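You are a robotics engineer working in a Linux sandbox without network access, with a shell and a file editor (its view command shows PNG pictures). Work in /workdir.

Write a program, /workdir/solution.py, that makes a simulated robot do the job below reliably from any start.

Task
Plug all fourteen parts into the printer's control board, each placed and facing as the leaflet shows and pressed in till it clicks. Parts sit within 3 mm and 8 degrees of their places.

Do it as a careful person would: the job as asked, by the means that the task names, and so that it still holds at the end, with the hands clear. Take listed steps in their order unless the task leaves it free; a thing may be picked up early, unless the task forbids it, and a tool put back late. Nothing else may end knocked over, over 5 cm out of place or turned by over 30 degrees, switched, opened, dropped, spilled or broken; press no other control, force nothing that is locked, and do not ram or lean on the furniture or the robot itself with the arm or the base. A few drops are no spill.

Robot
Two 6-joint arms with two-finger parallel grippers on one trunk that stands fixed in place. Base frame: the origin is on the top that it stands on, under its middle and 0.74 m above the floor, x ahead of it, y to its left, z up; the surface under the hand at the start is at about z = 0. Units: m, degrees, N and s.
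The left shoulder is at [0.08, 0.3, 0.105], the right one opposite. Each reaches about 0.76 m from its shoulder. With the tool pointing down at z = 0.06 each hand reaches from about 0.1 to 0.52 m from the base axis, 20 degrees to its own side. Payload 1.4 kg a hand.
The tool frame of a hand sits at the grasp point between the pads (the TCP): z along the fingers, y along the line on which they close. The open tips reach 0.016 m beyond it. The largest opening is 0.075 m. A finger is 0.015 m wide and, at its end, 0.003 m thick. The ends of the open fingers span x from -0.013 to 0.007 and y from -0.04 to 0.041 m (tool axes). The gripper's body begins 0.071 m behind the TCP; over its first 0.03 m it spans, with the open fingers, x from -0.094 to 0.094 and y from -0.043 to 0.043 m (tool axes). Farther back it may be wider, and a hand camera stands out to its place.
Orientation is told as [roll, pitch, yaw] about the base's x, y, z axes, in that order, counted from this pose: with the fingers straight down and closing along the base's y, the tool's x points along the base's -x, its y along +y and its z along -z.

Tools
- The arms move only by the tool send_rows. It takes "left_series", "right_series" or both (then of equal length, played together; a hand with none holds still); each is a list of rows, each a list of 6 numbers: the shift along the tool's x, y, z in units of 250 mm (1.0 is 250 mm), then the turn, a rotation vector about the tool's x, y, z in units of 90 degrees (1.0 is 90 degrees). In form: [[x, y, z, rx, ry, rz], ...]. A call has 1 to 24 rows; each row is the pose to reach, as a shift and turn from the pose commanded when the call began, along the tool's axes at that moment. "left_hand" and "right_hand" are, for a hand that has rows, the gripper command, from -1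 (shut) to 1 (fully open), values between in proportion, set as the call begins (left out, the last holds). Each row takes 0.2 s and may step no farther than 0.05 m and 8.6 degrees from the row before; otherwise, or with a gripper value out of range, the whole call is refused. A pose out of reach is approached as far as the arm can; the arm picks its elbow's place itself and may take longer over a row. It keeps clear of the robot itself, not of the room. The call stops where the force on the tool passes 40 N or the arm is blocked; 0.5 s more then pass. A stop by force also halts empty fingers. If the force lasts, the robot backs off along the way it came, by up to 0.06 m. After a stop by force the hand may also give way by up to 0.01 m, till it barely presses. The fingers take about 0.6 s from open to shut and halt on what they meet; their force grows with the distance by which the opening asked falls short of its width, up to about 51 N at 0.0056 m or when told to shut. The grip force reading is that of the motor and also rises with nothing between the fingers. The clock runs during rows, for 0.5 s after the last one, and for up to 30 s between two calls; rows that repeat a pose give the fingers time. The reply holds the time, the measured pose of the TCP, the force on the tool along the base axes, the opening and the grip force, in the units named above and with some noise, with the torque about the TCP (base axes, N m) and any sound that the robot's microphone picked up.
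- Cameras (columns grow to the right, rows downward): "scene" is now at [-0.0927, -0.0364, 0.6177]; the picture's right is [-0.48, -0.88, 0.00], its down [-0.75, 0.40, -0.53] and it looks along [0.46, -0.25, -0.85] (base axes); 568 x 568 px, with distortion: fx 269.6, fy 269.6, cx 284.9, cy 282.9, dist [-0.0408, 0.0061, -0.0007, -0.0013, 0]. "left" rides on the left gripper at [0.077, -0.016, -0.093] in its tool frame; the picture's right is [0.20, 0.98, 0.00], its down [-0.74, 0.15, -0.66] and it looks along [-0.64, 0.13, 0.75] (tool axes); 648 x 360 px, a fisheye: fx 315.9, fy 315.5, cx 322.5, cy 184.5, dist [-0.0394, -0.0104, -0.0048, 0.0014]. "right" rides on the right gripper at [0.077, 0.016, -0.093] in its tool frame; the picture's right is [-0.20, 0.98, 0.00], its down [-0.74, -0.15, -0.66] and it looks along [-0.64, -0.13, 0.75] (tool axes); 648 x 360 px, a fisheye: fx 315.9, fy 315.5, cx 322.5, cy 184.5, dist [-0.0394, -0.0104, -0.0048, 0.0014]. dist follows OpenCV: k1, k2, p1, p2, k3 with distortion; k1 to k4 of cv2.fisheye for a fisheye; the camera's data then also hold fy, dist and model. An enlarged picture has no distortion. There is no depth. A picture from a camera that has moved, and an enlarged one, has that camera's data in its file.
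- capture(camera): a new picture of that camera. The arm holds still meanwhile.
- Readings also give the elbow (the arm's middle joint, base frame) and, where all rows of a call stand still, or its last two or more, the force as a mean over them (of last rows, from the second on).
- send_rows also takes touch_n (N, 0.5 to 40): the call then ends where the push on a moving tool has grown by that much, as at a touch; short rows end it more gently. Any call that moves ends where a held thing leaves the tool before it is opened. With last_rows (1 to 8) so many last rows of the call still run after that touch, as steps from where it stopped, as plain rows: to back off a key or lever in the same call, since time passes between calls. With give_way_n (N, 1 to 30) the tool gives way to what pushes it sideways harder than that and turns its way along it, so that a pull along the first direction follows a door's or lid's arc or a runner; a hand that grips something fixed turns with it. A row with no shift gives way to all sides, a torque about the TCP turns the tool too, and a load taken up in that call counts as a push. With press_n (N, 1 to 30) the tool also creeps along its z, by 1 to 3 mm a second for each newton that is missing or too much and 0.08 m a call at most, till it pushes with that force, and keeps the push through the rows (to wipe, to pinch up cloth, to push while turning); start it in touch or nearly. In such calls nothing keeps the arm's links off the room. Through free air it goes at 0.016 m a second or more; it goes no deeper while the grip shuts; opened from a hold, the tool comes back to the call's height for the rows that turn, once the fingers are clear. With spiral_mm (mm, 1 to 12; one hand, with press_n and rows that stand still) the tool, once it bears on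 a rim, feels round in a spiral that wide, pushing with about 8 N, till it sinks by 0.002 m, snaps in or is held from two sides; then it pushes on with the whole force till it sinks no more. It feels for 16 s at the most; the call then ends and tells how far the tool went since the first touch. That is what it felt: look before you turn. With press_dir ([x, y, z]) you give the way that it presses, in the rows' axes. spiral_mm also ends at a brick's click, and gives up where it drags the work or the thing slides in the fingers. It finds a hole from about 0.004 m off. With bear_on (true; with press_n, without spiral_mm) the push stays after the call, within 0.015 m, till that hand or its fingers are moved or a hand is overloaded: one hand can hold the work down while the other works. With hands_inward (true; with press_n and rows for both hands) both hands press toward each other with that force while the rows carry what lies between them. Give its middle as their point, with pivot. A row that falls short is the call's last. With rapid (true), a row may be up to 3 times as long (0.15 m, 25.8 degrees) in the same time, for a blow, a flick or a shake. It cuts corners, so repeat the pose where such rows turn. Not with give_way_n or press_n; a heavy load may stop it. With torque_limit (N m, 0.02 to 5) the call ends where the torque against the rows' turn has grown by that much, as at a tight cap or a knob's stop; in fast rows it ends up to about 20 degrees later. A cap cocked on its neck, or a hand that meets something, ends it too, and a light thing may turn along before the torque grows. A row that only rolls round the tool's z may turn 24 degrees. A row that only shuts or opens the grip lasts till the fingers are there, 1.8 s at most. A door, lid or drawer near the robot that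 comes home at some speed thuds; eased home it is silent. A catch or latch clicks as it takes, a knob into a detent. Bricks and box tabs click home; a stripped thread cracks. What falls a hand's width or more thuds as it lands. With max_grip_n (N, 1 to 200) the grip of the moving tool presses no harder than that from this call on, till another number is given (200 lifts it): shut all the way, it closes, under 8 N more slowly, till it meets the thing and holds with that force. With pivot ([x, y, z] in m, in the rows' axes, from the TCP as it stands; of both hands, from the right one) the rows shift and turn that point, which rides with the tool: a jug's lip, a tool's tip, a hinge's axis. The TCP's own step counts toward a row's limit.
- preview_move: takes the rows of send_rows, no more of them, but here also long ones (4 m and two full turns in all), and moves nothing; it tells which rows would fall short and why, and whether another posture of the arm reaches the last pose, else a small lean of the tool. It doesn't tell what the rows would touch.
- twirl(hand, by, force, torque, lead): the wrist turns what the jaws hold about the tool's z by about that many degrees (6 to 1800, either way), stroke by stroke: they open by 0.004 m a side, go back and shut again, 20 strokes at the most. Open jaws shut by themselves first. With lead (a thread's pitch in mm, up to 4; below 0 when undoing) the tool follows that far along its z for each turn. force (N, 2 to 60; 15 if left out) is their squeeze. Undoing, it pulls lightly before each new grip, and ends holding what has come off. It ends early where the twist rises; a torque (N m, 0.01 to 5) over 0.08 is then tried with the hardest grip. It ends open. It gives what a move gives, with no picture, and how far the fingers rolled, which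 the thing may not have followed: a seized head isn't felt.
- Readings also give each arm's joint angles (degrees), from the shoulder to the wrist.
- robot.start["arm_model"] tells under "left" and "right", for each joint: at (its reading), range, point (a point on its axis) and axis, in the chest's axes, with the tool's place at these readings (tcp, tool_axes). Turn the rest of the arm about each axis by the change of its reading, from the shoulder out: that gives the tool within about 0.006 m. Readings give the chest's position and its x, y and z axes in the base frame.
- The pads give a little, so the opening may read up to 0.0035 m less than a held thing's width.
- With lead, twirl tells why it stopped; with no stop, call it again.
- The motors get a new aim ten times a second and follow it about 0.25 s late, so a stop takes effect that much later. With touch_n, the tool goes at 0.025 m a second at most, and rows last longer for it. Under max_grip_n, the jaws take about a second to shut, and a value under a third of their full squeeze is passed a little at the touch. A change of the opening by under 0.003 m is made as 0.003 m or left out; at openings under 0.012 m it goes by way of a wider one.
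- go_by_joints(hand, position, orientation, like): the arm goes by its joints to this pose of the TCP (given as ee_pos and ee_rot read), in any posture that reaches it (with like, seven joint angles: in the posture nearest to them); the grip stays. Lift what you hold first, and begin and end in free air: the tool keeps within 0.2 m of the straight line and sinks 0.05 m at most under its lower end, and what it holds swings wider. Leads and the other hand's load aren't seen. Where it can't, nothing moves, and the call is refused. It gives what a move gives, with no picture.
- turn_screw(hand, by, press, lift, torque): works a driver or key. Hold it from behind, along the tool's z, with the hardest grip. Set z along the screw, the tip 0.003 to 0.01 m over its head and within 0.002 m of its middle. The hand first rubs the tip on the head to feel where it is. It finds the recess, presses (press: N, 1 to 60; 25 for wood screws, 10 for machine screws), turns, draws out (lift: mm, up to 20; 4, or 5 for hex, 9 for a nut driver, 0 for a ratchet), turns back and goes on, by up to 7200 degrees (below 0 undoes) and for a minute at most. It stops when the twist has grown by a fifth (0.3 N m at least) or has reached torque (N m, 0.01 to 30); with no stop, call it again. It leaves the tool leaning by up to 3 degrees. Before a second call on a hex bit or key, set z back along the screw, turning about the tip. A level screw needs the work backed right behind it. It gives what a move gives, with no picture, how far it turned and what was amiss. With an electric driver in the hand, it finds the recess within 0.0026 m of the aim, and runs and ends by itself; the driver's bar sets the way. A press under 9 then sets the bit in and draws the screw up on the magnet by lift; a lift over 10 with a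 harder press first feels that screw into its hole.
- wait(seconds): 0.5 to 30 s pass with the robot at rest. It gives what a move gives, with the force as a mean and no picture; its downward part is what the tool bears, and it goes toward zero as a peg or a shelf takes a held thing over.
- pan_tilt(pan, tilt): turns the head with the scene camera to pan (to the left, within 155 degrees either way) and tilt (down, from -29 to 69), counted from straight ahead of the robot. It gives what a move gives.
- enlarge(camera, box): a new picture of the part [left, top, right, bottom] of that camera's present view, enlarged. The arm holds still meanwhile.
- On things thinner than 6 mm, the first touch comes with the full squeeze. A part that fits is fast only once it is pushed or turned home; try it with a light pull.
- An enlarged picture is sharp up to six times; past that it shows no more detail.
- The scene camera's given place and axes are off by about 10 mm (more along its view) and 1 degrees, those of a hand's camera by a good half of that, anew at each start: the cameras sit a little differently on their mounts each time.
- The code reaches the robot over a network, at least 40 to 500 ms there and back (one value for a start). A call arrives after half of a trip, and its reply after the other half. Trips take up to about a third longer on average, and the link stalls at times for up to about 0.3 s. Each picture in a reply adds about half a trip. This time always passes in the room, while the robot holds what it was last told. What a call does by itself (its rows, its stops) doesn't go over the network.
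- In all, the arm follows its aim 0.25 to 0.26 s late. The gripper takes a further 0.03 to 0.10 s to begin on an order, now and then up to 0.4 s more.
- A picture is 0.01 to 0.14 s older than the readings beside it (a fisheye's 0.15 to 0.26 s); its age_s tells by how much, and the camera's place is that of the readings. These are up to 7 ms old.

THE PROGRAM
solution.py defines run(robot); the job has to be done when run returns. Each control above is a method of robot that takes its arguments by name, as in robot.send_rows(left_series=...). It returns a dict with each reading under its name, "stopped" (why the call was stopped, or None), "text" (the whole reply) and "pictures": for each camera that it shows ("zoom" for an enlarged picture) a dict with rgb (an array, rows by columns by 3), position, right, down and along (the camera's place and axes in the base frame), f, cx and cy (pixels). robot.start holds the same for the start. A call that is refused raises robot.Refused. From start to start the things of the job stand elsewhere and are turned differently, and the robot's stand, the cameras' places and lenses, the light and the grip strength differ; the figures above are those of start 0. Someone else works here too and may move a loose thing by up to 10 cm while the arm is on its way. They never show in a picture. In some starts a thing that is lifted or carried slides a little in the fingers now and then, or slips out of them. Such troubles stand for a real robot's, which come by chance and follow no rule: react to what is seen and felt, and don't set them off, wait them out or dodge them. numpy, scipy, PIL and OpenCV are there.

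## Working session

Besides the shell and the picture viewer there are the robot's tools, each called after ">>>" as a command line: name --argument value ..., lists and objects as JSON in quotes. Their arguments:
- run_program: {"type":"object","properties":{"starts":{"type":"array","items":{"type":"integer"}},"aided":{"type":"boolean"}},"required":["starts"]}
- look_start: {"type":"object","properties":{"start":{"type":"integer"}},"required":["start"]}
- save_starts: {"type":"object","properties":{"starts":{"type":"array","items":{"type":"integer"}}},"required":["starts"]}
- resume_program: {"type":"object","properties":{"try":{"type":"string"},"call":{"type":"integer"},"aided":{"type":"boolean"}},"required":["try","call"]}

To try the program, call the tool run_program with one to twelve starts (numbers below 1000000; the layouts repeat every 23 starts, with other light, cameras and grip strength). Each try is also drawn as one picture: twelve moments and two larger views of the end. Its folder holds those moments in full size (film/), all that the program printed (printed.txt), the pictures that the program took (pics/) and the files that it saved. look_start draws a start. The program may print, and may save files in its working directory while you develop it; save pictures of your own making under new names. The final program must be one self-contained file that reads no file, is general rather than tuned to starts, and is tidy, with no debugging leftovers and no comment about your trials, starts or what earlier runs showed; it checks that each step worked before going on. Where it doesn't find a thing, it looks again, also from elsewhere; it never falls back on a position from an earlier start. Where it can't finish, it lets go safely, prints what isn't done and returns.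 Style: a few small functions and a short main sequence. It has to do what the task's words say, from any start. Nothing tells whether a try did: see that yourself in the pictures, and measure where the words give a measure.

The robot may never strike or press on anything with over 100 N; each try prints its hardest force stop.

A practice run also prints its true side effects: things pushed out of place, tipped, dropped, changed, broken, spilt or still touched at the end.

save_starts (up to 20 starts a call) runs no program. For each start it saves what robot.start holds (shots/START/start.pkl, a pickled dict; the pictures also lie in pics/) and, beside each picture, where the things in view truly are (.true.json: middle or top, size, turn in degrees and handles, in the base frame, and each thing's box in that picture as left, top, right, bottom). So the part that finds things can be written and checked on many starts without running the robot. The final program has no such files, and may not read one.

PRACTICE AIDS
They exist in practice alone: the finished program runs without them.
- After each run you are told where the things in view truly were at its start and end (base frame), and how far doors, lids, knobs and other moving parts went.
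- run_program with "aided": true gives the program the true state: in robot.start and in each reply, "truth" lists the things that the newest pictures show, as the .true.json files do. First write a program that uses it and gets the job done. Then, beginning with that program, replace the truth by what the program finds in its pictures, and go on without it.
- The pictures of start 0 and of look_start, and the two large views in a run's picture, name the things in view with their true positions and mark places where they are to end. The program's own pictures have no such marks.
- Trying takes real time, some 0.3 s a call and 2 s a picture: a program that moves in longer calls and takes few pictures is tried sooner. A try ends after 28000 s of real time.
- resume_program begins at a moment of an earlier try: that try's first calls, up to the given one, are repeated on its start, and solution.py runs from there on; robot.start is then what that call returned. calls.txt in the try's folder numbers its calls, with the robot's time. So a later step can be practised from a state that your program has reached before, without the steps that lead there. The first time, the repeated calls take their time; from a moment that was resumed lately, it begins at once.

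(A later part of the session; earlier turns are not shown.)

```bash
cd /workdir; cat src/a_geometry.py src/d_arm.py
```

```text
"""Plug the fourteen parts into the printer's control board.

Lengths are in mm. The world frame lies on the table under the middle of the board's case,
with x away from the robot. A part's frame lies under its middle, with its front toward -y.
"""
import re
from collections import Counter, namedtuple
from contextlib import suppress
from functools import cache
from itertools import product

import cv2
import numpy as np
from scipy.optimize import least_squares
from scipy.spatial import ConvexHull


# ---------------------------------------------------------------- geometry

SIGNS = np.array(list(product((-1, 1), repeat=3)))
CORNERS = list(product((-1, 1), repeat=2))
UP = np.array([0, 0, 1.0])
DOWN = np.diag([-1.0, 1.0, -1.0])
DEGREE = np.radians(1)
UNITS = np.repeat([1, DEGREE], 3)
norm = np.linalg.norm


def unit(v):
    return v / (norm(v, axis=-1, keepdims=True) + 1e-12)


def pose(R=np.eye(3), p=(0, 0, 0)):
    T = np.eye(4)
    T[:3, :3], T[:3, 3] = R, p
    return T


def shift(p):
    return pose(p=p)


def inv(T):
    return pose(T[:3, :3].T, -T[:3, :3].T @ T[:3, 3])


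def place(T, points):
    return points @ T[:3, :3].T + T[:3, 3]


def turn(vector):
    return cv2.Rodrigues(np.array(vector, float))[0]


def spin(axis, degrees):
    return turn(np.eye(3)[axis] * np.radians(degrees))


def turn_of(T):
    return cv2.Rodrigues(np.array(T[:3, :3]))[0].ravel()


def angle(A, B):
    return np.degrees(np.arccos(np.clip(((A[..., :3, :3] * B[:3, :3]).sum((-2, -1)) - 1) / 2, -1, 1)))


def nudge(x, about=np.zeros(3)):
    """The pose that turns by x[3:] about a point and shifts by x[:3]."""
    R = turn(x[3:])
    return pose(R, about - R @ about + x[:3])


def offset(T, about=np.zeros(3)):
    """The inverse of nudge."""
    return np.r_[place(T, about) - about, turn_of(T)]


def level(T):
    """The pose with only its shift on the table and its turn about the vertical."""
    return pose(turn(turn_of(T) * UP), T[:3, 3] * (1 - UP))


def facing(z):
    x = unit(np.cross([0, 1, 0] if abs(unit(z)[1]) < 0.95 else [1, 0, 0], z))
    return np.stack([x, np.cross(unit(z), x), unit(z)], 1)


def grid(*axes):
    return np.stack(np.meshgrid(*axes, indexing="ij"), -1).reshape(-1, len(axes)).astype(float)


# ---------------------------------------------------------------- colours

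# The streak that each colour makes in (log red/green, log blue/green), and its width.
HUES = dict(
    mat=((-0.26, 0.21), (-0.33, 0.28), 0.035), grey=((0, 0.01), (-0.01, -0.05), 0.05),
    pcb=((-0.22, -0.11), (-0.55, -0.3), 0.045), green=((-0.45, -0.35), (-0.95, -0.72), 0.05),
    blue=((-0.3, 0.48), (-0.7, 0.95), 0.12), purple=((0.2, 0.5), (0.6, 1.1), 0.13),
    yellow=((0.08, -0.38), (0.3, -1.9), 0.08), orange=((0.45, -0.15), (0.8, -1.15), 0.1),
    red=((0.75, 0.02), (1.5, 0.2), 0.11), pink=((0.6, 0.24), (1.05, 0.42), 0.07),
    teal=((-0.5, 0.05), (-1.6, 0.03), 0.07))
COLOURS = list(HUES) + ["black", "white", "steel", "gold", "air"]
CODE = {name: k for k, name in enumerate(COLOURS)}


def chroma(rgb):
    logs = np.log(rgb + 6)
    return np.stack([logs[..., 0] - logs[..., 1], logs[..., 2] - logs[..., 1]], -1)


@cache
def colour_table():
    cells = grid(np.arange(-2, 2, 0.025), np.arange(-2, 2, 0.025), np.arange(1, 17) ** 2)
    ab, top = cells[:, :2] + 0.0125, cells[:, 2]
    odds = []
    for first, last, width in HUES.values():
        along = np.subtract(last, first)
        near = first + np.clip((ab - first) @ along / (along @ along), 0, 1)[:, None] * along
        var = width ** 2 + (2 / (top + 6)) ** 2
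        odds.append((1 + ((ab - near) ** 2).sum(1) / var / 5) ** -3.5 / var ** 0.5 / (var ** 0.5 + norm(along) / 4))
    p = dict(zip(HUES, odds / np.sum(odds, 0)))
    grey, dark = p["grey"], np.clip((40 - top) / 20, 0, 1)
    p.update(black=np.maximum(dark, grey * np.clip((160 - top) / 60, 0, 1)), grey=np.maximum(grey, dark),
             white=grey * np.clip((top - 25) / 40, 0, 1), steel=np.maximum(grey, 0.25),
             gold=np.maximum(p["yellow"], 0.4 * np.maximum(grey, dark)),
             air=np.maximum(dark, p["mat"] + p["pcb"] + grey))
    return np.stack([p[name] for name in COLOURS], -1).astype(np.float32).reshape(160, 160, 16, -1)


def likeness(rgb, light=0):
    """How well, from 0 to 1, each pixel goes with each of COLOURS. What is far darker than light counts as black."""
    ab = np.clip(chroma(rgb) * 40 + 80, 0, 159).astype(int)
    like = colour_table()[ab[..., 0], ab[..., 1], np.clip(np.sqrt(rgb.max(-1)) - 0.5, 0, 15).astype(int)]
    if light:
        dark = np.clip(4 - 6.5 * rgb.max(-1) / light, 0, 1) * (1 - like[..., CODE["pcb"]])
        like += dark[..., None] * (np.eye(len(COLOURS))[CODE["black"]] - like)
    return like


def white_balance(rgb):
    """The gains that make the room, which is mostly grey, neutral."""
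    pixels = cv2.GaussianBlur(rgb.astype(np.float32), (0, 0), 1.5).reshape(-1, 3)
    ab = chroma(pixels[(pixels.max(1) > 50) & (pixels.max(1) < 245)])
    grey = np.array([0.03, -0.06])
    for reach in (0.2, 0.2, 0.12, 0.08, 0.05):
        grey = np.median(ab[norm(ab - grey, axis=1) < reach], 0)
    return np.exp([-grey[0], 0, -grey[1]]).astype(np.float32)


# ---------------------------------------------------------------- shapes

class Shape:
    """Coloured convex solids, with points along their edges."""

    def __init__(self, solids, step=1.0):
        planes, points, along = [], [], []
        for _, v in solids:
            faces = ConvexHull(v).equations
            faces = faces[np.unique(faces.round(5) + 0.0, axis=0, return_index=True)[1]]
            planes.append(faces)
            on = (abs(v @ faces[:, :3].T + faces[:, 3]) < 1e-4).astype(int)
            for i, j in zip(*np.nonzero(np.triu(on @ on.T >= 2, 1))):
                length = norm(v[j] - v[i])
                n = round(length / (step if length < 100 else 2 * step))
                points += [v[i] + (v[j] - v[i]) * (k + 0.5) / n for k in range(n)]
                along += [(v[j] - v[i]) / length] * n
        most = np.arange(max(map(len, planes)))
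        self.planes = np.array([p[most % len(p)] for p in planes], np.float32)
        self.points, self.along = np.array(points), np.array(along)
        self.colour = np.array([CODE[c] for c, _ in solids] + [CODE["air"]])
        self.corners = [v for _, v in solids]
        self.bounds = np.array([(v.min(0), v.max(0)) for v in self.corners])
        self.size = self.bounds[:, 1].max(0) - self.bounds[:, 0].min(0)
        self.centre = self.bounds[:, 0].min(0) + self.size / 2
        self.radius = norm(self.size) / 2

    def cast(self, eye, rays):
        """The colour, distance and normal of what each ray meets first."""
        middle = self.bounds.mean(1) - eye
        ball = (np.diff(self.bounds, axis=1)[:, 0] ** 2).sum(1) / 4
        r, k = np.nonzero((middle ** 2).sum(1) - (rays @ middle.T) ** 2 < ball)
        slope = np.einsum("ijk,ik->ij", self.planes[k, :, :3], rays[r].astype(np.float32)) + 1e-12
        t = -(self.planes[..., :3] @ eye.astype(np.float32) + self.planes[..., 3])[k] / slope
        entry = np.where(slope < 0, t, -np.inf)
        near = entry.max(1)
        hit = np.nonzero((near > 0) & (near <= np.where(slope > 0, t, np.inf).min(1)))[0]
        hit = hit[np.argsort(-near[hit])]
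        solid, far, normal = np.full(len(rays), -1), np.full(len(rays), np.inf), np.zeros((len(rays), 3))
        solid[r[hit]], far[r[hit]] = k[hit], near[hit]
        normal[r[hit]] = self.planes[k[hit], entry[hit].argmax(1), :3]
        return self.colour[solid], far, normal


def block(colour, x, y, z0, z1, sx, sy, bevel=0):
    half = np.array([sx, sy, z1 - z0]) / 2
    insets = bevel * (1 - np.eye(3)) if bevel else [0]
    return colour, np.vstack([SIGNS * (half - inset) for inset in insets]) + (x, y, (z0 + z1) / 2)


def rounded(colour, x, y, z0, z1, sx, sy, r, bevel=0):
    rings = {(z0, r - bevel), (z0 + bevel, r), (z1 - bevel, r), (z1, r - bevel)}
    return colour, np.array([(x + a * (sx / 2 - r + s * np.cos(t)), y + b * (sy / 2 - r + s * np.sin(t)), z)
                             for a, b in CORNERS for t in np.radians([0, 30, 60, 90]) for z, s in sorted(rings)])


def disc(colour, x, y, z0, z1, r, n=12):
    return colour, np.array([(x + r * np.cos(t), y + r * np.sin(t), z)
                             for t in np.arange(n) * 2 * np.pi / n for z in (z0, z1)])


def wall(colour, x, y, z0, z1, axis, inner, length):
    """A socket's wall with its lead-in; inner is the signed place of its inner face."""
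    profile = [(0, z0), (2.4, z0), (2.4, z1), (1.2, z1), (0, z1 - 2)]
    v = np.array([(inner + np.sign(inner) * a, b, z) for a, z in profile for b in (-length / 2, length / 2)])
    return colour, v[:, [axis, 1 - axis, 2]] + (x, y, 0)


def socket(colour, x, y, z0, z1, sx, sy, front=None):
    a, b = sx / 2 + 0.5, sy / 2 + 0.5
    return [wall(front or colour, x, y, z0, z1, 0, -a, 2 * b + 4.8), wall(colour, x, y, z0, z1, 0, a, 2 * b + 4.8),
            wall(colour, x, y, z0, z1, 1, -b, 2 * a), wall(colour, x, y, z0, z1, 1, b, 2 * a),
            block("grey", x, y, z0, z0 + 0.3, 2 * a, 2 * b)]


class Kind(Shape):
    """A kind of part: its own colour, its symmetry, how deep it plugs in, its shape and what the fingers feel."""

    def __init__(self, name, mark, folds, depth, solids, body=None):
        super().__init__(solids)
        self.body = np.array(body or self.bounds)
        self.name, self.mark, self.depth = name, CODE[mark], depth
        self.turns = np.array([pose(spin(2, 360 * k / folds)) for k in range(folds)])
        flips = np.eye(4)[:, 1:] * 180 if folds == 1 else np.outer((0, 90, 180, 270), (1, 0, 0))
        self.flips = np.array([nudge(np.r_[0, 0, 0, flip * DEGREE], self.bounds[0].mean(0)) for flip in flips])
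        self.colours = np.unique(self.colour[:-1])


def fuse(colour):
    return Kind(colour + " fuse", colour, 2, 7, [
        block(colour, 0, 0, 6.4, 17, 18.6, 4.9, 0.6), block(colour, 0, 0, 16.4, 18.9, 19.2, 5.5, 0.6),
        *[block("steel", x, 0, 0, 6.4, 5.3, 0.7) for x in (-4.7, 4.7)]], [[(-9.5, -2.7, 0), (9.5, 2.7, 18.9)]])


DRIVER = Kind("stepper driver", "blue", 1, 6, [
    block("purple", 0, 0, 8.5, 10.1, 14.8, 20.3), block("yellow", 0, -8.65, 8.5, 12.5, 14.8, 3.1, 0.3),
    block("blue", 0, 1.1, 10.1, 13.1, 13.8, 13.7),
    *[block("blue", 3.1 * k, 1.1, 12.8, 24, 1.1, 13.7) for k in range(-2, 3)],
    *[block("black", x, 0, 6, 8.5, 2.2, 20.3) for x in (-6.35, 6.35)],
    *[block("gold", x, 2.54 * (k - 3.5), 0, 6, 0.7, 0.7) for x in (-6.35, 6.35) for k in range(8)]])
RELAY = Kind("heater relay", "orange", 2, 7, [
    block("orange", 0, 0, 5.8, 30.2, 16, 23.2, 1), block("black", 0, 0, 4.8, 7, 16, 23, 0.3),
    *[block("gold", 4.9 * a, 7 * b, 0, 4.8, 0.6, 4.9) for a, b in CORNERS]])
FUSES = [fuse(colour) for colour in ("red", "blue", "yellow")]
FAN = Kind("board fan", "black", 4, 5.5, [
    rounded("black", 0, 0, 0, 10, 40, 40, 3), disc("white", 0, 0, 5, 10.2, 6.5, 16)])
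TERMINAL = Kind("terminal block", "green", 1, 7, [
    block("green", 0, 0, 0, 18, 22, 14, 1),
    *[disc("steel", 5.15 * (k - 1.5), 0, 17, 18.6, 2, 8) for k in range(4)],
    *[block("black", 5.15 * (k - 1.5), -7, 9, 14.6, 3.8, 0.3) for k in range(4)]])
CARD = Kind("wireless card", "teal", 1, 7, [
    block("black", 0, 0, 0, 8, 24, 5.8, 0.4), block("teal", 0, 0, 8, 34, 24, 1.6),
    block("steel", 0, -1.7, 10.5, 24.5, 16, 2.2, 0.5)], [[(-12, -3, 0), (12, 3, 34)]])
STICK = Kind("firmware stick", "pink", 2, 10, [
    rounded("pink", 0, 0, 12, 42, 18, 9, 2.5, 1.5), block("steel", 0, 0, 0, 12, 12, 4.5)])

MAT, PCB = 8, 23.5
# The leaflet's steps in their order: the part, and its place on the board.
STEPS = [(kind, pose(spin(2, -90), (x, y, PCB + z))) for kind, x, y, z in [
    *[(DRIVER, 42, 76 - 30 * k, 0) for k in range(5)], (RELAY, 42, -81, 0),
    *[(kind, -3, 78 - 36 * k, 0) for k, kind in enumerate(FUSES)], (FAN, -3, -56, 9.4),
    (TERMINAL, -47, 72, 0), (TERMINAL, -47, 26, 0), (CARD, -47, -22, 0), (STICK, -47, -72, 0)]]
KINDS = {kind for kind, _ in STEPS}
# The floors of the holders that keep the thin parts upright.
SLOTS = [(15, 170 + 50 * k, 9.9) for k in range(3)]
STOCK = [(kind, pose(spin(2, -90), at)) for kind, at in
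         [(CARD, (10, -170, 9.9)), (STICK, (-45, -170, 9.9)), (FAN, (10, -255, 15))]]
HOLDERS = {CARD: [(10, -170, 9.9)], STICK: [*SLOTS, (-45, -170, 9.9)], **{kind: SLOTS for kind in FUSES}}


def mat_solids():
    """The mat with its foam strip and its holders."""
    solids = [rounded("mat", 40, 0, 6.5, MAT, 279.6, 659.6, 11), block("black", 75.3, 219, MAT, 13, 40, 180)]
    for x, y, top, sx, sy in [*[(x, y, 17, 5.6, 19.4) for x, y, _ in SLOTS],
                              (10, -170, 16.5, 6.2, 24.2), (-45, -170, 19.3, 4.7, 12.2)]:
        solids += socket("white", x, y, 9.6, top, sx, sy) + [block("white", x, y, MAT, 9.6, sx + 15.8, sy + 15.8)]
    return solids + [block("white", 10 + x, -255, MAT, 15, 5, 30) for x in (-12, 12)]


def case_solids():
    """The case with the empty board."""
    solids = [block("pcb", 0, 0, PCB - 1.6, PCB, 136, 200), block("grey", 0, 0, MAT, 11, 147, 211),
              block("grey", -3, -56, PCB, PCB + 1.7, 19.3, 19.3)]
    for s in (-1, 1):
        solids += [block("grey", 74.5 * s, 0, MAT, PCB + 3, 3.2, 204),
                   block("grey", 0, 106.5 * s, MAT, PCB + 3, 140, 3.2)]
    plugs = {DRIVER: ("black", 20.3, 15), RELAY: ("black", 23, 16), TERMINAL: ("green", 14, 22),
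             CARD: ("black", 5.8, 24), STICK: ("steel", 4.5, 12),
             **{kind: (COLOURS[kind.mark], 5.4, 19) for kind in FUSES}}
    for kind, seat in STEPS:
        if kind is not FAN:
            colour, sx, sy = plugs[kind]
            solids += socket(colour, *seat[:2, 3], PCB, PCB + kind.depth, sx, sy, "yellow" if kind is DRIVER else None)
    for a, b in CORNERS:
        solids += [block("white", -3 + 17.9 * a, -56 + 17.9 * b, PCB, PCB + 9.4, 9.8, 9.8),
                   wall("white", -3, -56 + 17.4 * b, PCB + 9.4, PCB + 14.9, 0, 20.5 * a, 10.9),
                   wall("white", -3 + 17.4 * a, -56, PCB + 9.4, PCB + 14.9, 1, 20.5 * b, 10.9)]
    return solids + [disc("steel", 63, 61 - 30 * k, PCB, PCB + 5.4, 3.1) for k in range(5)]


GROUND, CASE, BENCH = Shape(mat_solids(), 3), Shape(case_solids(), 3), Shape(mat_solids() + case_solids(), 3)
STAND = Shape([disc("black", 0, 0, 0, 20, 55), disc("black", 0, 0, 0, 700, 30),
               *[block("black", 60, y, -1, 0.4, 76, 204) for y in (-300, 300)],
               *[disc("black", 62, y, 0, 150, 36) for y in (-300, 300)]], 30)
# A finger's sections: z, near x, far x, the set-back of its inner face, its thickness.
FINGER = np.array([(15.7, 5.3, -5.6, 0, 2.8), (4.1, 5.3, -15.9, 0, 5), (-11.5, 5.8, -29, 0.8, 7.7),
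                   (-35.3, 6.4, -50.1, 2.3, 17.5), (-55.6, 9.3, -71.7, 3.8, 24)])


@cache
def fingers(opening):
    rings = [[[(x, side * (opening / 2 + y), z) for x in (near, far) for y in (inner, outer)]
              for z, near, far, inner, outer in FINGER] for side in (-1, 1)]
    return Shape([("black", np.vstack(ring[k:k + 2])) for ring in rings for k in range(4)], 1.5)


# ---------------------------------------------------------------- arms

# Each joint's place on the link before it, its axis, how far it is used, and its dead band.
JOINTS = [((0, 0, 0), 2), ((20, 0, 105), 1), ((0, 0, 264), 1), ((245, 0, 60), 1), ((74, 0, 0), 2), ((0, 0, 0), 0)]
LOW, HIGH = np.radians([(-140, -84, -62, -84.8, -84, -114), (140, 114, 80, 84.8, 84, 114)])
SPARE, INWARD = np.radians([3, 92])
FRICTION = np.radians([0.35, 1.0, -0.9, 0.6, 0.6, 0.55])
STIFFNESS = np.array([80, 80, 80, 10, 10, 10]) * 1000
# Dying shakes, which leave each joint in the middle of its dead band.
SHAKE, SHORT_SHAKE = (np.outer([*np.repeat(np.linspace(1.8, 0.6, n) * (-1) ** np.arange(n), 2), 0, 0], FRICTION)
                      for n in (11, 5))
# How high the hand waits over its goal.
HOVER = 35
FLANGE = pose(spin(1, 90), (166.3, 0, -44))
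# How large the errors may be of the foot, the joints' zeros, their sag and the camera's mount.
DOUBTS = np.r_[[30, 30, 8], np.repeat([1.5, 2], [3, 6]) * DEGREE, np.array([0.01, 0.5, 0.5, 1, 1, 1]) * DEGREE,
               np.repeat([4, 0.6 * DEGREE], 3)]
LOOKS = np.array([pose(spin(2, yaw) @ spin(1, lean) @ spin(0, roll) @ DOWN)
                  for yaw, lean, roll in grid(range(0, 360, 15), range(-40, 31, 10), range(-40, 41, 20))])


class Hitch(Exception):
    """A step didn't work, so look again."""


def links(q):
    T, frames = np.eye(4), []
    for (at, axis), a in zip(JOINTS, np.moveaxis(q, -1, 0)):
        M, i, j = np.zeros(np.shape(a) + (4, 4)) + shift(at), (axis + 1) % 3, (axis + 2) % 3
        M[..., i, i], M[..., j, j], M[..., j, i], M[..., i, j] = np.cos(a), np.cos(a), np.sin(a), -np.sin(a)
        T = T @ M
        frames.append(T)
    return frames


def forward(q):
    return links(q)[-1] @ FLANGE


def backward(T):
    """The joint angles for each pose of the tool; where it is too far, the arm is stretched."""
    W = np.moveaxis(T @ inv(FLANGE), (-2, -1), (0, 1))
    q1 = np.arctan2(W[1, 3], W[0, 3])
    out, side = np.cos(q1) * W[0] + np.sin(q1) * W[1], np.cos(q1) * W[1] - np.sin(q1) * W[0]
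    pitch = np.arctan2(-W[2, 0], out[0])
    x, z = out[3] - 20 - 74 * np.cos(pitch), W[2, 3] - 105 + 74 * np.sin(pitch)
    span, upper, fore = np.hypot(x, z), 264, np.hypot(245, 60)
    elbow = np.arccos(np.clip((span ** 2 - upper ** 2 - fore ** 2) / (2 * upper * fore), -1, 1))
    q2 = np.arctan2(x, z) - np.arctan2(fore * np.sin(elbow), upper + fore * np.cos(elbow))
    q3 = elbow - np.arctan2(245, 60)
    return np.stack([q1, q2, q3, pitch - q2 - q3, np.arcsin(side[0]), np.arctan2(-side[2], side[1])], -1)


def slack(q, errors):
    """How far each joint truly is from its reading: its zero, and its sag under the hand's weight."""
    frames = links(q)
    weight = (frames[-1] @ FLANGE @ [-40, 0, -100, 1])[..., :3]
    levers = [np.cross(T[..., :3, axis], weight - T[..., :3, 3])[..., 2] for T, (_, axis) in zip(frames, JOINTS)]
    return errors[6:12] - errors[12:18] * np.stack(levers, -1) / 100


def raised(q, degrees):
    """The posture with the forearm lifted, the hand's slope kept as far as the wrist allows."""
    lift = degrees * DEGREE
    elbow = np.clip(q[2] + 50 * DEGREE, 0, lift)
    return q + [0, (elbow - lift) / 2, -elbow, np.clip(HIGH[3] - SPARE - q[3], 0, (lift + elbow) / 2), 0, 0]


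def lifted(tools, height):
    """The poses moved up, along the pads."""
    moved, y = tools.copy(), tools[..., :3, 1]
    moved[..., :3, 3] += height * unit(UP - y * y[..., 2:])
    return moved


def steps(postures):
    """The postures of the rows that lead through the given ones."""
    if np.isnan(postures).any():
        raise Hitch("out of reach")
    rows = []
    for a, b in zip(postures, postures[1:]):
        fine = np.linspace(a, b, 21)
        T = forward(fine)
        size = max(max(norm(A[:3, 3] - B[:3, 3]) / 40, angle(A, B) / 7.5) for A, B in zip(T, T[1:]))
        rows += list(np.linspace(a, b, int(size * 20) + 2)[1:])
    return np.array(rows)


def clicks_in(reply):
    """How many more latches were heard to take than to let go."""
    heard = "".join(line for line in reply["text"].splitlines() if line.startswith("heard"))
    return heard.count("snap") + heard.count("click") - heard.count("pop")


class Arm:
    """One arm, with a model of how its readings differ from where it truly is."""

    def __init__(self, robot, side, origin):
        self.robot, self.side = robot, side
        self.base = shift((60, 300 if side == "left" else -300, 0))
        self.foot, self.errors = shift(-origin) @ self.base, np.zeros(len(DOUBTS))
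        self.sightings, self.touches = [], []
        self.note(robot.start)
        self.aim, self.load, self.clicks = self.q, np.zeros((1, 3)), 0
        self.gains = white_balance(robot.start["pictures"][side]["rgb"])
        self.wide = Picture(robot.start["pictures"][side], 1)
        self.mount = inv(self.base @ forward(self.q)) @ self.wide.told

    def note(self, reply):
        roll, pitch, yaw = reply[self.side + "_ee_rot"]
        T = pose(spin(2, yaw) @ spin(1, pitch) @ spin(0, roll) @ DOWN, np.array(reply[self.side + "_ee_pos"]) * 1000)
        self.q, self.opening = backward(inv(self.base) @ T), reply[self.side + "_opening"] * 1000
        return reply

    def tool(self, q=None, errors=None):
        """Where the tool truly is at these readings."""
        q, errors = self.q if q is None else q, self.errors if errors is None else errors
        return self.foot @ nudge(errors[:6]) @ forward(q + slack(q, errors))

    def lens(self, errors=None):
        """The camera's pose on the tool."""
        return nudge((self.errors if errors is None else errors)[18:]) @ self.mount

    def solve(self, T, spare=3 * SPARE):
        """The readings that put the tool at each pose, NaN where they are too far out of the joints' ranges."""
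        q = backward(inv(self.foot @ nudge(self.errors[:6])) @ T)
        q = q - slack(q - slack(q, self.errors), self.errors)
        ok = ((q > LOW - spare) & (q < HIGH + spare)).all(-1) & (q[..., 0] * -np.sign(self.base[1, 3]) < INWARD + spare)
        return np.where(ok[..., None], q, np.nan)

    def leaning(self, T, point, forces):
        """How far beyond its place each joint has to aim for a point on the tool at T to push with each force."""
        q = self.solve(T)
        frames = [self.foot @ nudge(self.errors[:6]) @ link for link in links(q + slack(q, self.errors))]
        levers = [np.cross(F[:3, axis], place(T, point) - F[:3, 3]) for F, (_, axis) in zip(frames, JOINTS)]
        return forces @ np.transpose(levers) / STIFFNESS

    def picture(self, things, *ball):
        """A picture of the hand's camera, enlarged to a ball if its centre and radius are given."""
        if not ball:
            data = self.robot.capture(camera=self.side)["pictures"][self.side]
        else:
            self.wide.camera = self.tool() @ self.lens()
            data = self.robot.enlarge(camera=self.side, box=self.wide.box(*ball))["pictures"]["zoom"]
        picture = Picture(data, self.gains)
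        self.q = backward(inv(self.base) @ picture.told @ inv(self.mount))
        picture.camera = self.tool() @ self.lens()
        picture.things = [(fingers(round(self.opening)), self.tool()), *things]
        return picture

    def sight(self, camera, information):
        """Learn from a picture in which the bench showed where the camera was."""
        spread = np.linalg.inv(information / 10 + np.eye(6) / 1e4) + np.diag(np.repeat([0.3, 0.1 * DEGREE], 3) ** 2)
        self.sightings.append((self.q, inv(camera), np.linalg.inv(np.linalg.cholesky(spread))))
        self.refit()

    def refit(self):
        """Fit the model to where the camera was seen to be, and to the heights at which the fingertips touched."""
        postures, seen, weights = map(np.array, zip(*self.sightings))

        def misfit(x):
            errors = x * DOUBTS
            misses = [offset(T, BENCH.centre) for T in self.tool(postures, errors) @ self.lens(errors) @ seen]
            gaps = [(place(self.tool(q, errors), TIP)[2] - height) / 0.3 for q, height in self.touches]
            return np.r_[np.einsum("ijk,ik->ij", weights, misses).ravel(), gaps, x]

        self.errors = least_squares(misfit, self.errors / DOUBTS, loss="soft_l1", f_scale=2, max_nfev=20).x * DOUBTS

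    def call(self, tool, postures, **options):
        """Hand postures to one of the robot's tools as rows, whose turns run on past half a circle."""
        rows = [np.zeros(6)]
        for row in map(offset, inv(forward(self.aim)) @ forward(postures)):
            full_circle = np.r_[0, 0, 0, 2 * np.pi * unit(row[3:])]
            rows.append(min(row, row - full_circle, key=lambda row: norm((row - rows[-1])[3:])))
        try:
            return tool(**{self.side + "_series": (rows[1:] / np.repeat([250, np.pi / 2], 3)).tolist()}, **options)
        except self.robot.Refused as refusal:
            raise Hitch(refusal) from refusal

    def detour(self, goal):
        """A way to a posture on which the arm swings and rolls with the hand high up, far from the robot itself."""
        high = [np.r_[q[0], np.radians([-10, 10, 78, 0]), q[5]] for q in (self.aim, goal)]
        return steps([self.aim, raised(self.aim, 6), *high, raised(goal, 6), goal])

    def last_bar(self, way, *beyond):
        """How far along a way, with postures beyond it, the robot itself would last stand in the way; 0 for nowhere."""
        postures = np.clip([*way[np.linspace(0, len(way) - 1, 21).astype(int)], *beyond], LOW, HIGH)
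        text = self.call(self.robot.preview_move, postures)["text"]
        barred = re.search(r"(\d+) \(row \d+: the arm would meet", text)
        return int(barred[1]) / 21 if barred else 0

    def is_free(self, *postures):
        """Whether the arm can come to the first posture, and go on through the others."""
        return self.last_bar(self.detour(postures[0]), *postures[1:]) < 0.5

    def can_visit(self, *tools):
        return self.is_free(*self.solve(np.array([lifted(tools[0], HOVER), *tools])))

    def is_cramped(self, T):
        """Whether a part lies too near the arm's foot to be gripped or looked at."""
        return norm(T[:3, 3] - self.foot[:3, 3]) < 120

    def send(self, postures, opening=None):
        """Lead the arm through the postures."""
        rows, options = steps([self.aim, *np.clip(postures, LOW - SPARE, HIGH + SPARE)]), {}
        if opening is not None:
            options[self.side + "_hand"] = float(np.clip(opening / 37.5 - 1, -1, 1))
        for k in range(0, len(rows), 24):
            reply = self.note(self.call(self.robot.send_rows, rows[k:k + 24], **options))
            self.aim, self.clicks = rows[k:k + 24][-1], self.clicks + clicks_in(reply)
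            if reply["stopped"]:
                self.aim = self.q
                raise Hitch(reply["stopped"])

    def fingers_to(self, opening):
        self.send([self.aim], opening)

    def miss(self, T):
        return place(self.tool(), PAD) - place(T, PAD)

    def glide(self, T, pace=5):
        """Go straight to a pose, each joint aiming ahead by its dead band."""
        start = self.tool(self.aim)
        move = offset(inv(start) @ T)
        shares = np.linspace(0, 1, int(max(norm(move[:3]) / pace, norm(move[3:]) / DEGREE / 3)) + 2)[1:]
        path = self.solve(np.array([start @ nudge(move * share) for share in [*shares, 1, 1, 1]]))
        self.send([*path + np.clip(6 * (path[-1] - self.aim), -abs(FRICTION), abs(FRICTION)), path[-1]])

    def reach(self, T):
        """Go down to a pose in two stages; the second makes up for what friction left missing in the first."""
        self.glide(lifted(T, 12))
        self.aim = self.q
        self.glide(T)

    def settle(self, T, within):
        """Come to rest at a nearby pose in free air."""
        for trust in (1, 0.6, 0.5, 0.5):
            self.send(self.solve(T) + SHAKE)
            self.aim = self.aim + trust * (self.q - self.aim)
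            if norm(self.miss(T) * [1, 1, 0.4]) < within:
                break

    def dip(self, T):
        """Settle over a pose and sink through it by the shoulder alone, so that friction can't lead the hand aside."""
        q, shoulder = self.solve(T), np.eye(6)[1]
        per_mm = shoulder / (norm(place(forward(q), PAD)[:2]) - JOINTS[1][0][0])
        self.glide(self.tool(q - 5.5 * per_mm))
        self.settle(self.tool(q - 5.5 * per_mm), 0.6)
        self.send(self.aim + shoulder * FRICTION + np.outer((0, 2, 4, 6, 8, 8), per_mm))

    def way(self, room, goal):
        """The way to a posture, lifted as far as is needed to keep the hand and its load clear."""
        def cost(way):
            tools = self.tool(way)
            clear = np.minimum(room.clearance(tools, 75, 15), room.above(tools, self.load, 15))
            return len(way) + np.clip(20 - clear, 0, 50).sum()

        arches = [[raised(self.aim, lift)] * 2 + [raised(goal, lift)] * 2 for lift in (3, 6, 10, 15, 22, 30)]
        ways = [*[steps([self.aim, *arch, goal]) for arch in ([], *arches)], self.detour(goal)]
        for way in sorted(ways, key=cost):
            if self.last_bar(way) < (0.9 if way is ways[-1] else 0.1):
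                return way
        raise Hitch("the robot itself is in the way")

    def travel(self, room, goal, opening=None, shake=SHORT_SHAKE):
        """Go to a posture, and shake the joints free of friction there."""
        for _ in range(2):
            self.send([*self.way(room, goal), goal, *goal + shake], opening)
            self.aim = self.q
            if abs(self.q - goal).max() < 5 * DEGREE:
                return
        raise Hitch("the arm fell short")

    def views(self, room, target, away):
        """The postures from which the camera sees a point that far beyond the hand, and the ways to the camera."""
        tools = shift(target) @ LOOKS @ shift((0, 0, -away))
        q, eyes = self.solve(tools, 0), (tools @ self.lens())[:, :3, 3]
        ok = np.nonzero(np.isfinite(q[:, 0]))[0]
        ok = ok[(room.clearance(tools[ok], 75, 8) > 10) & ~room.hides(eyes[ok], target)]
        return q[ok], unit(eyes[ok] - target)
```

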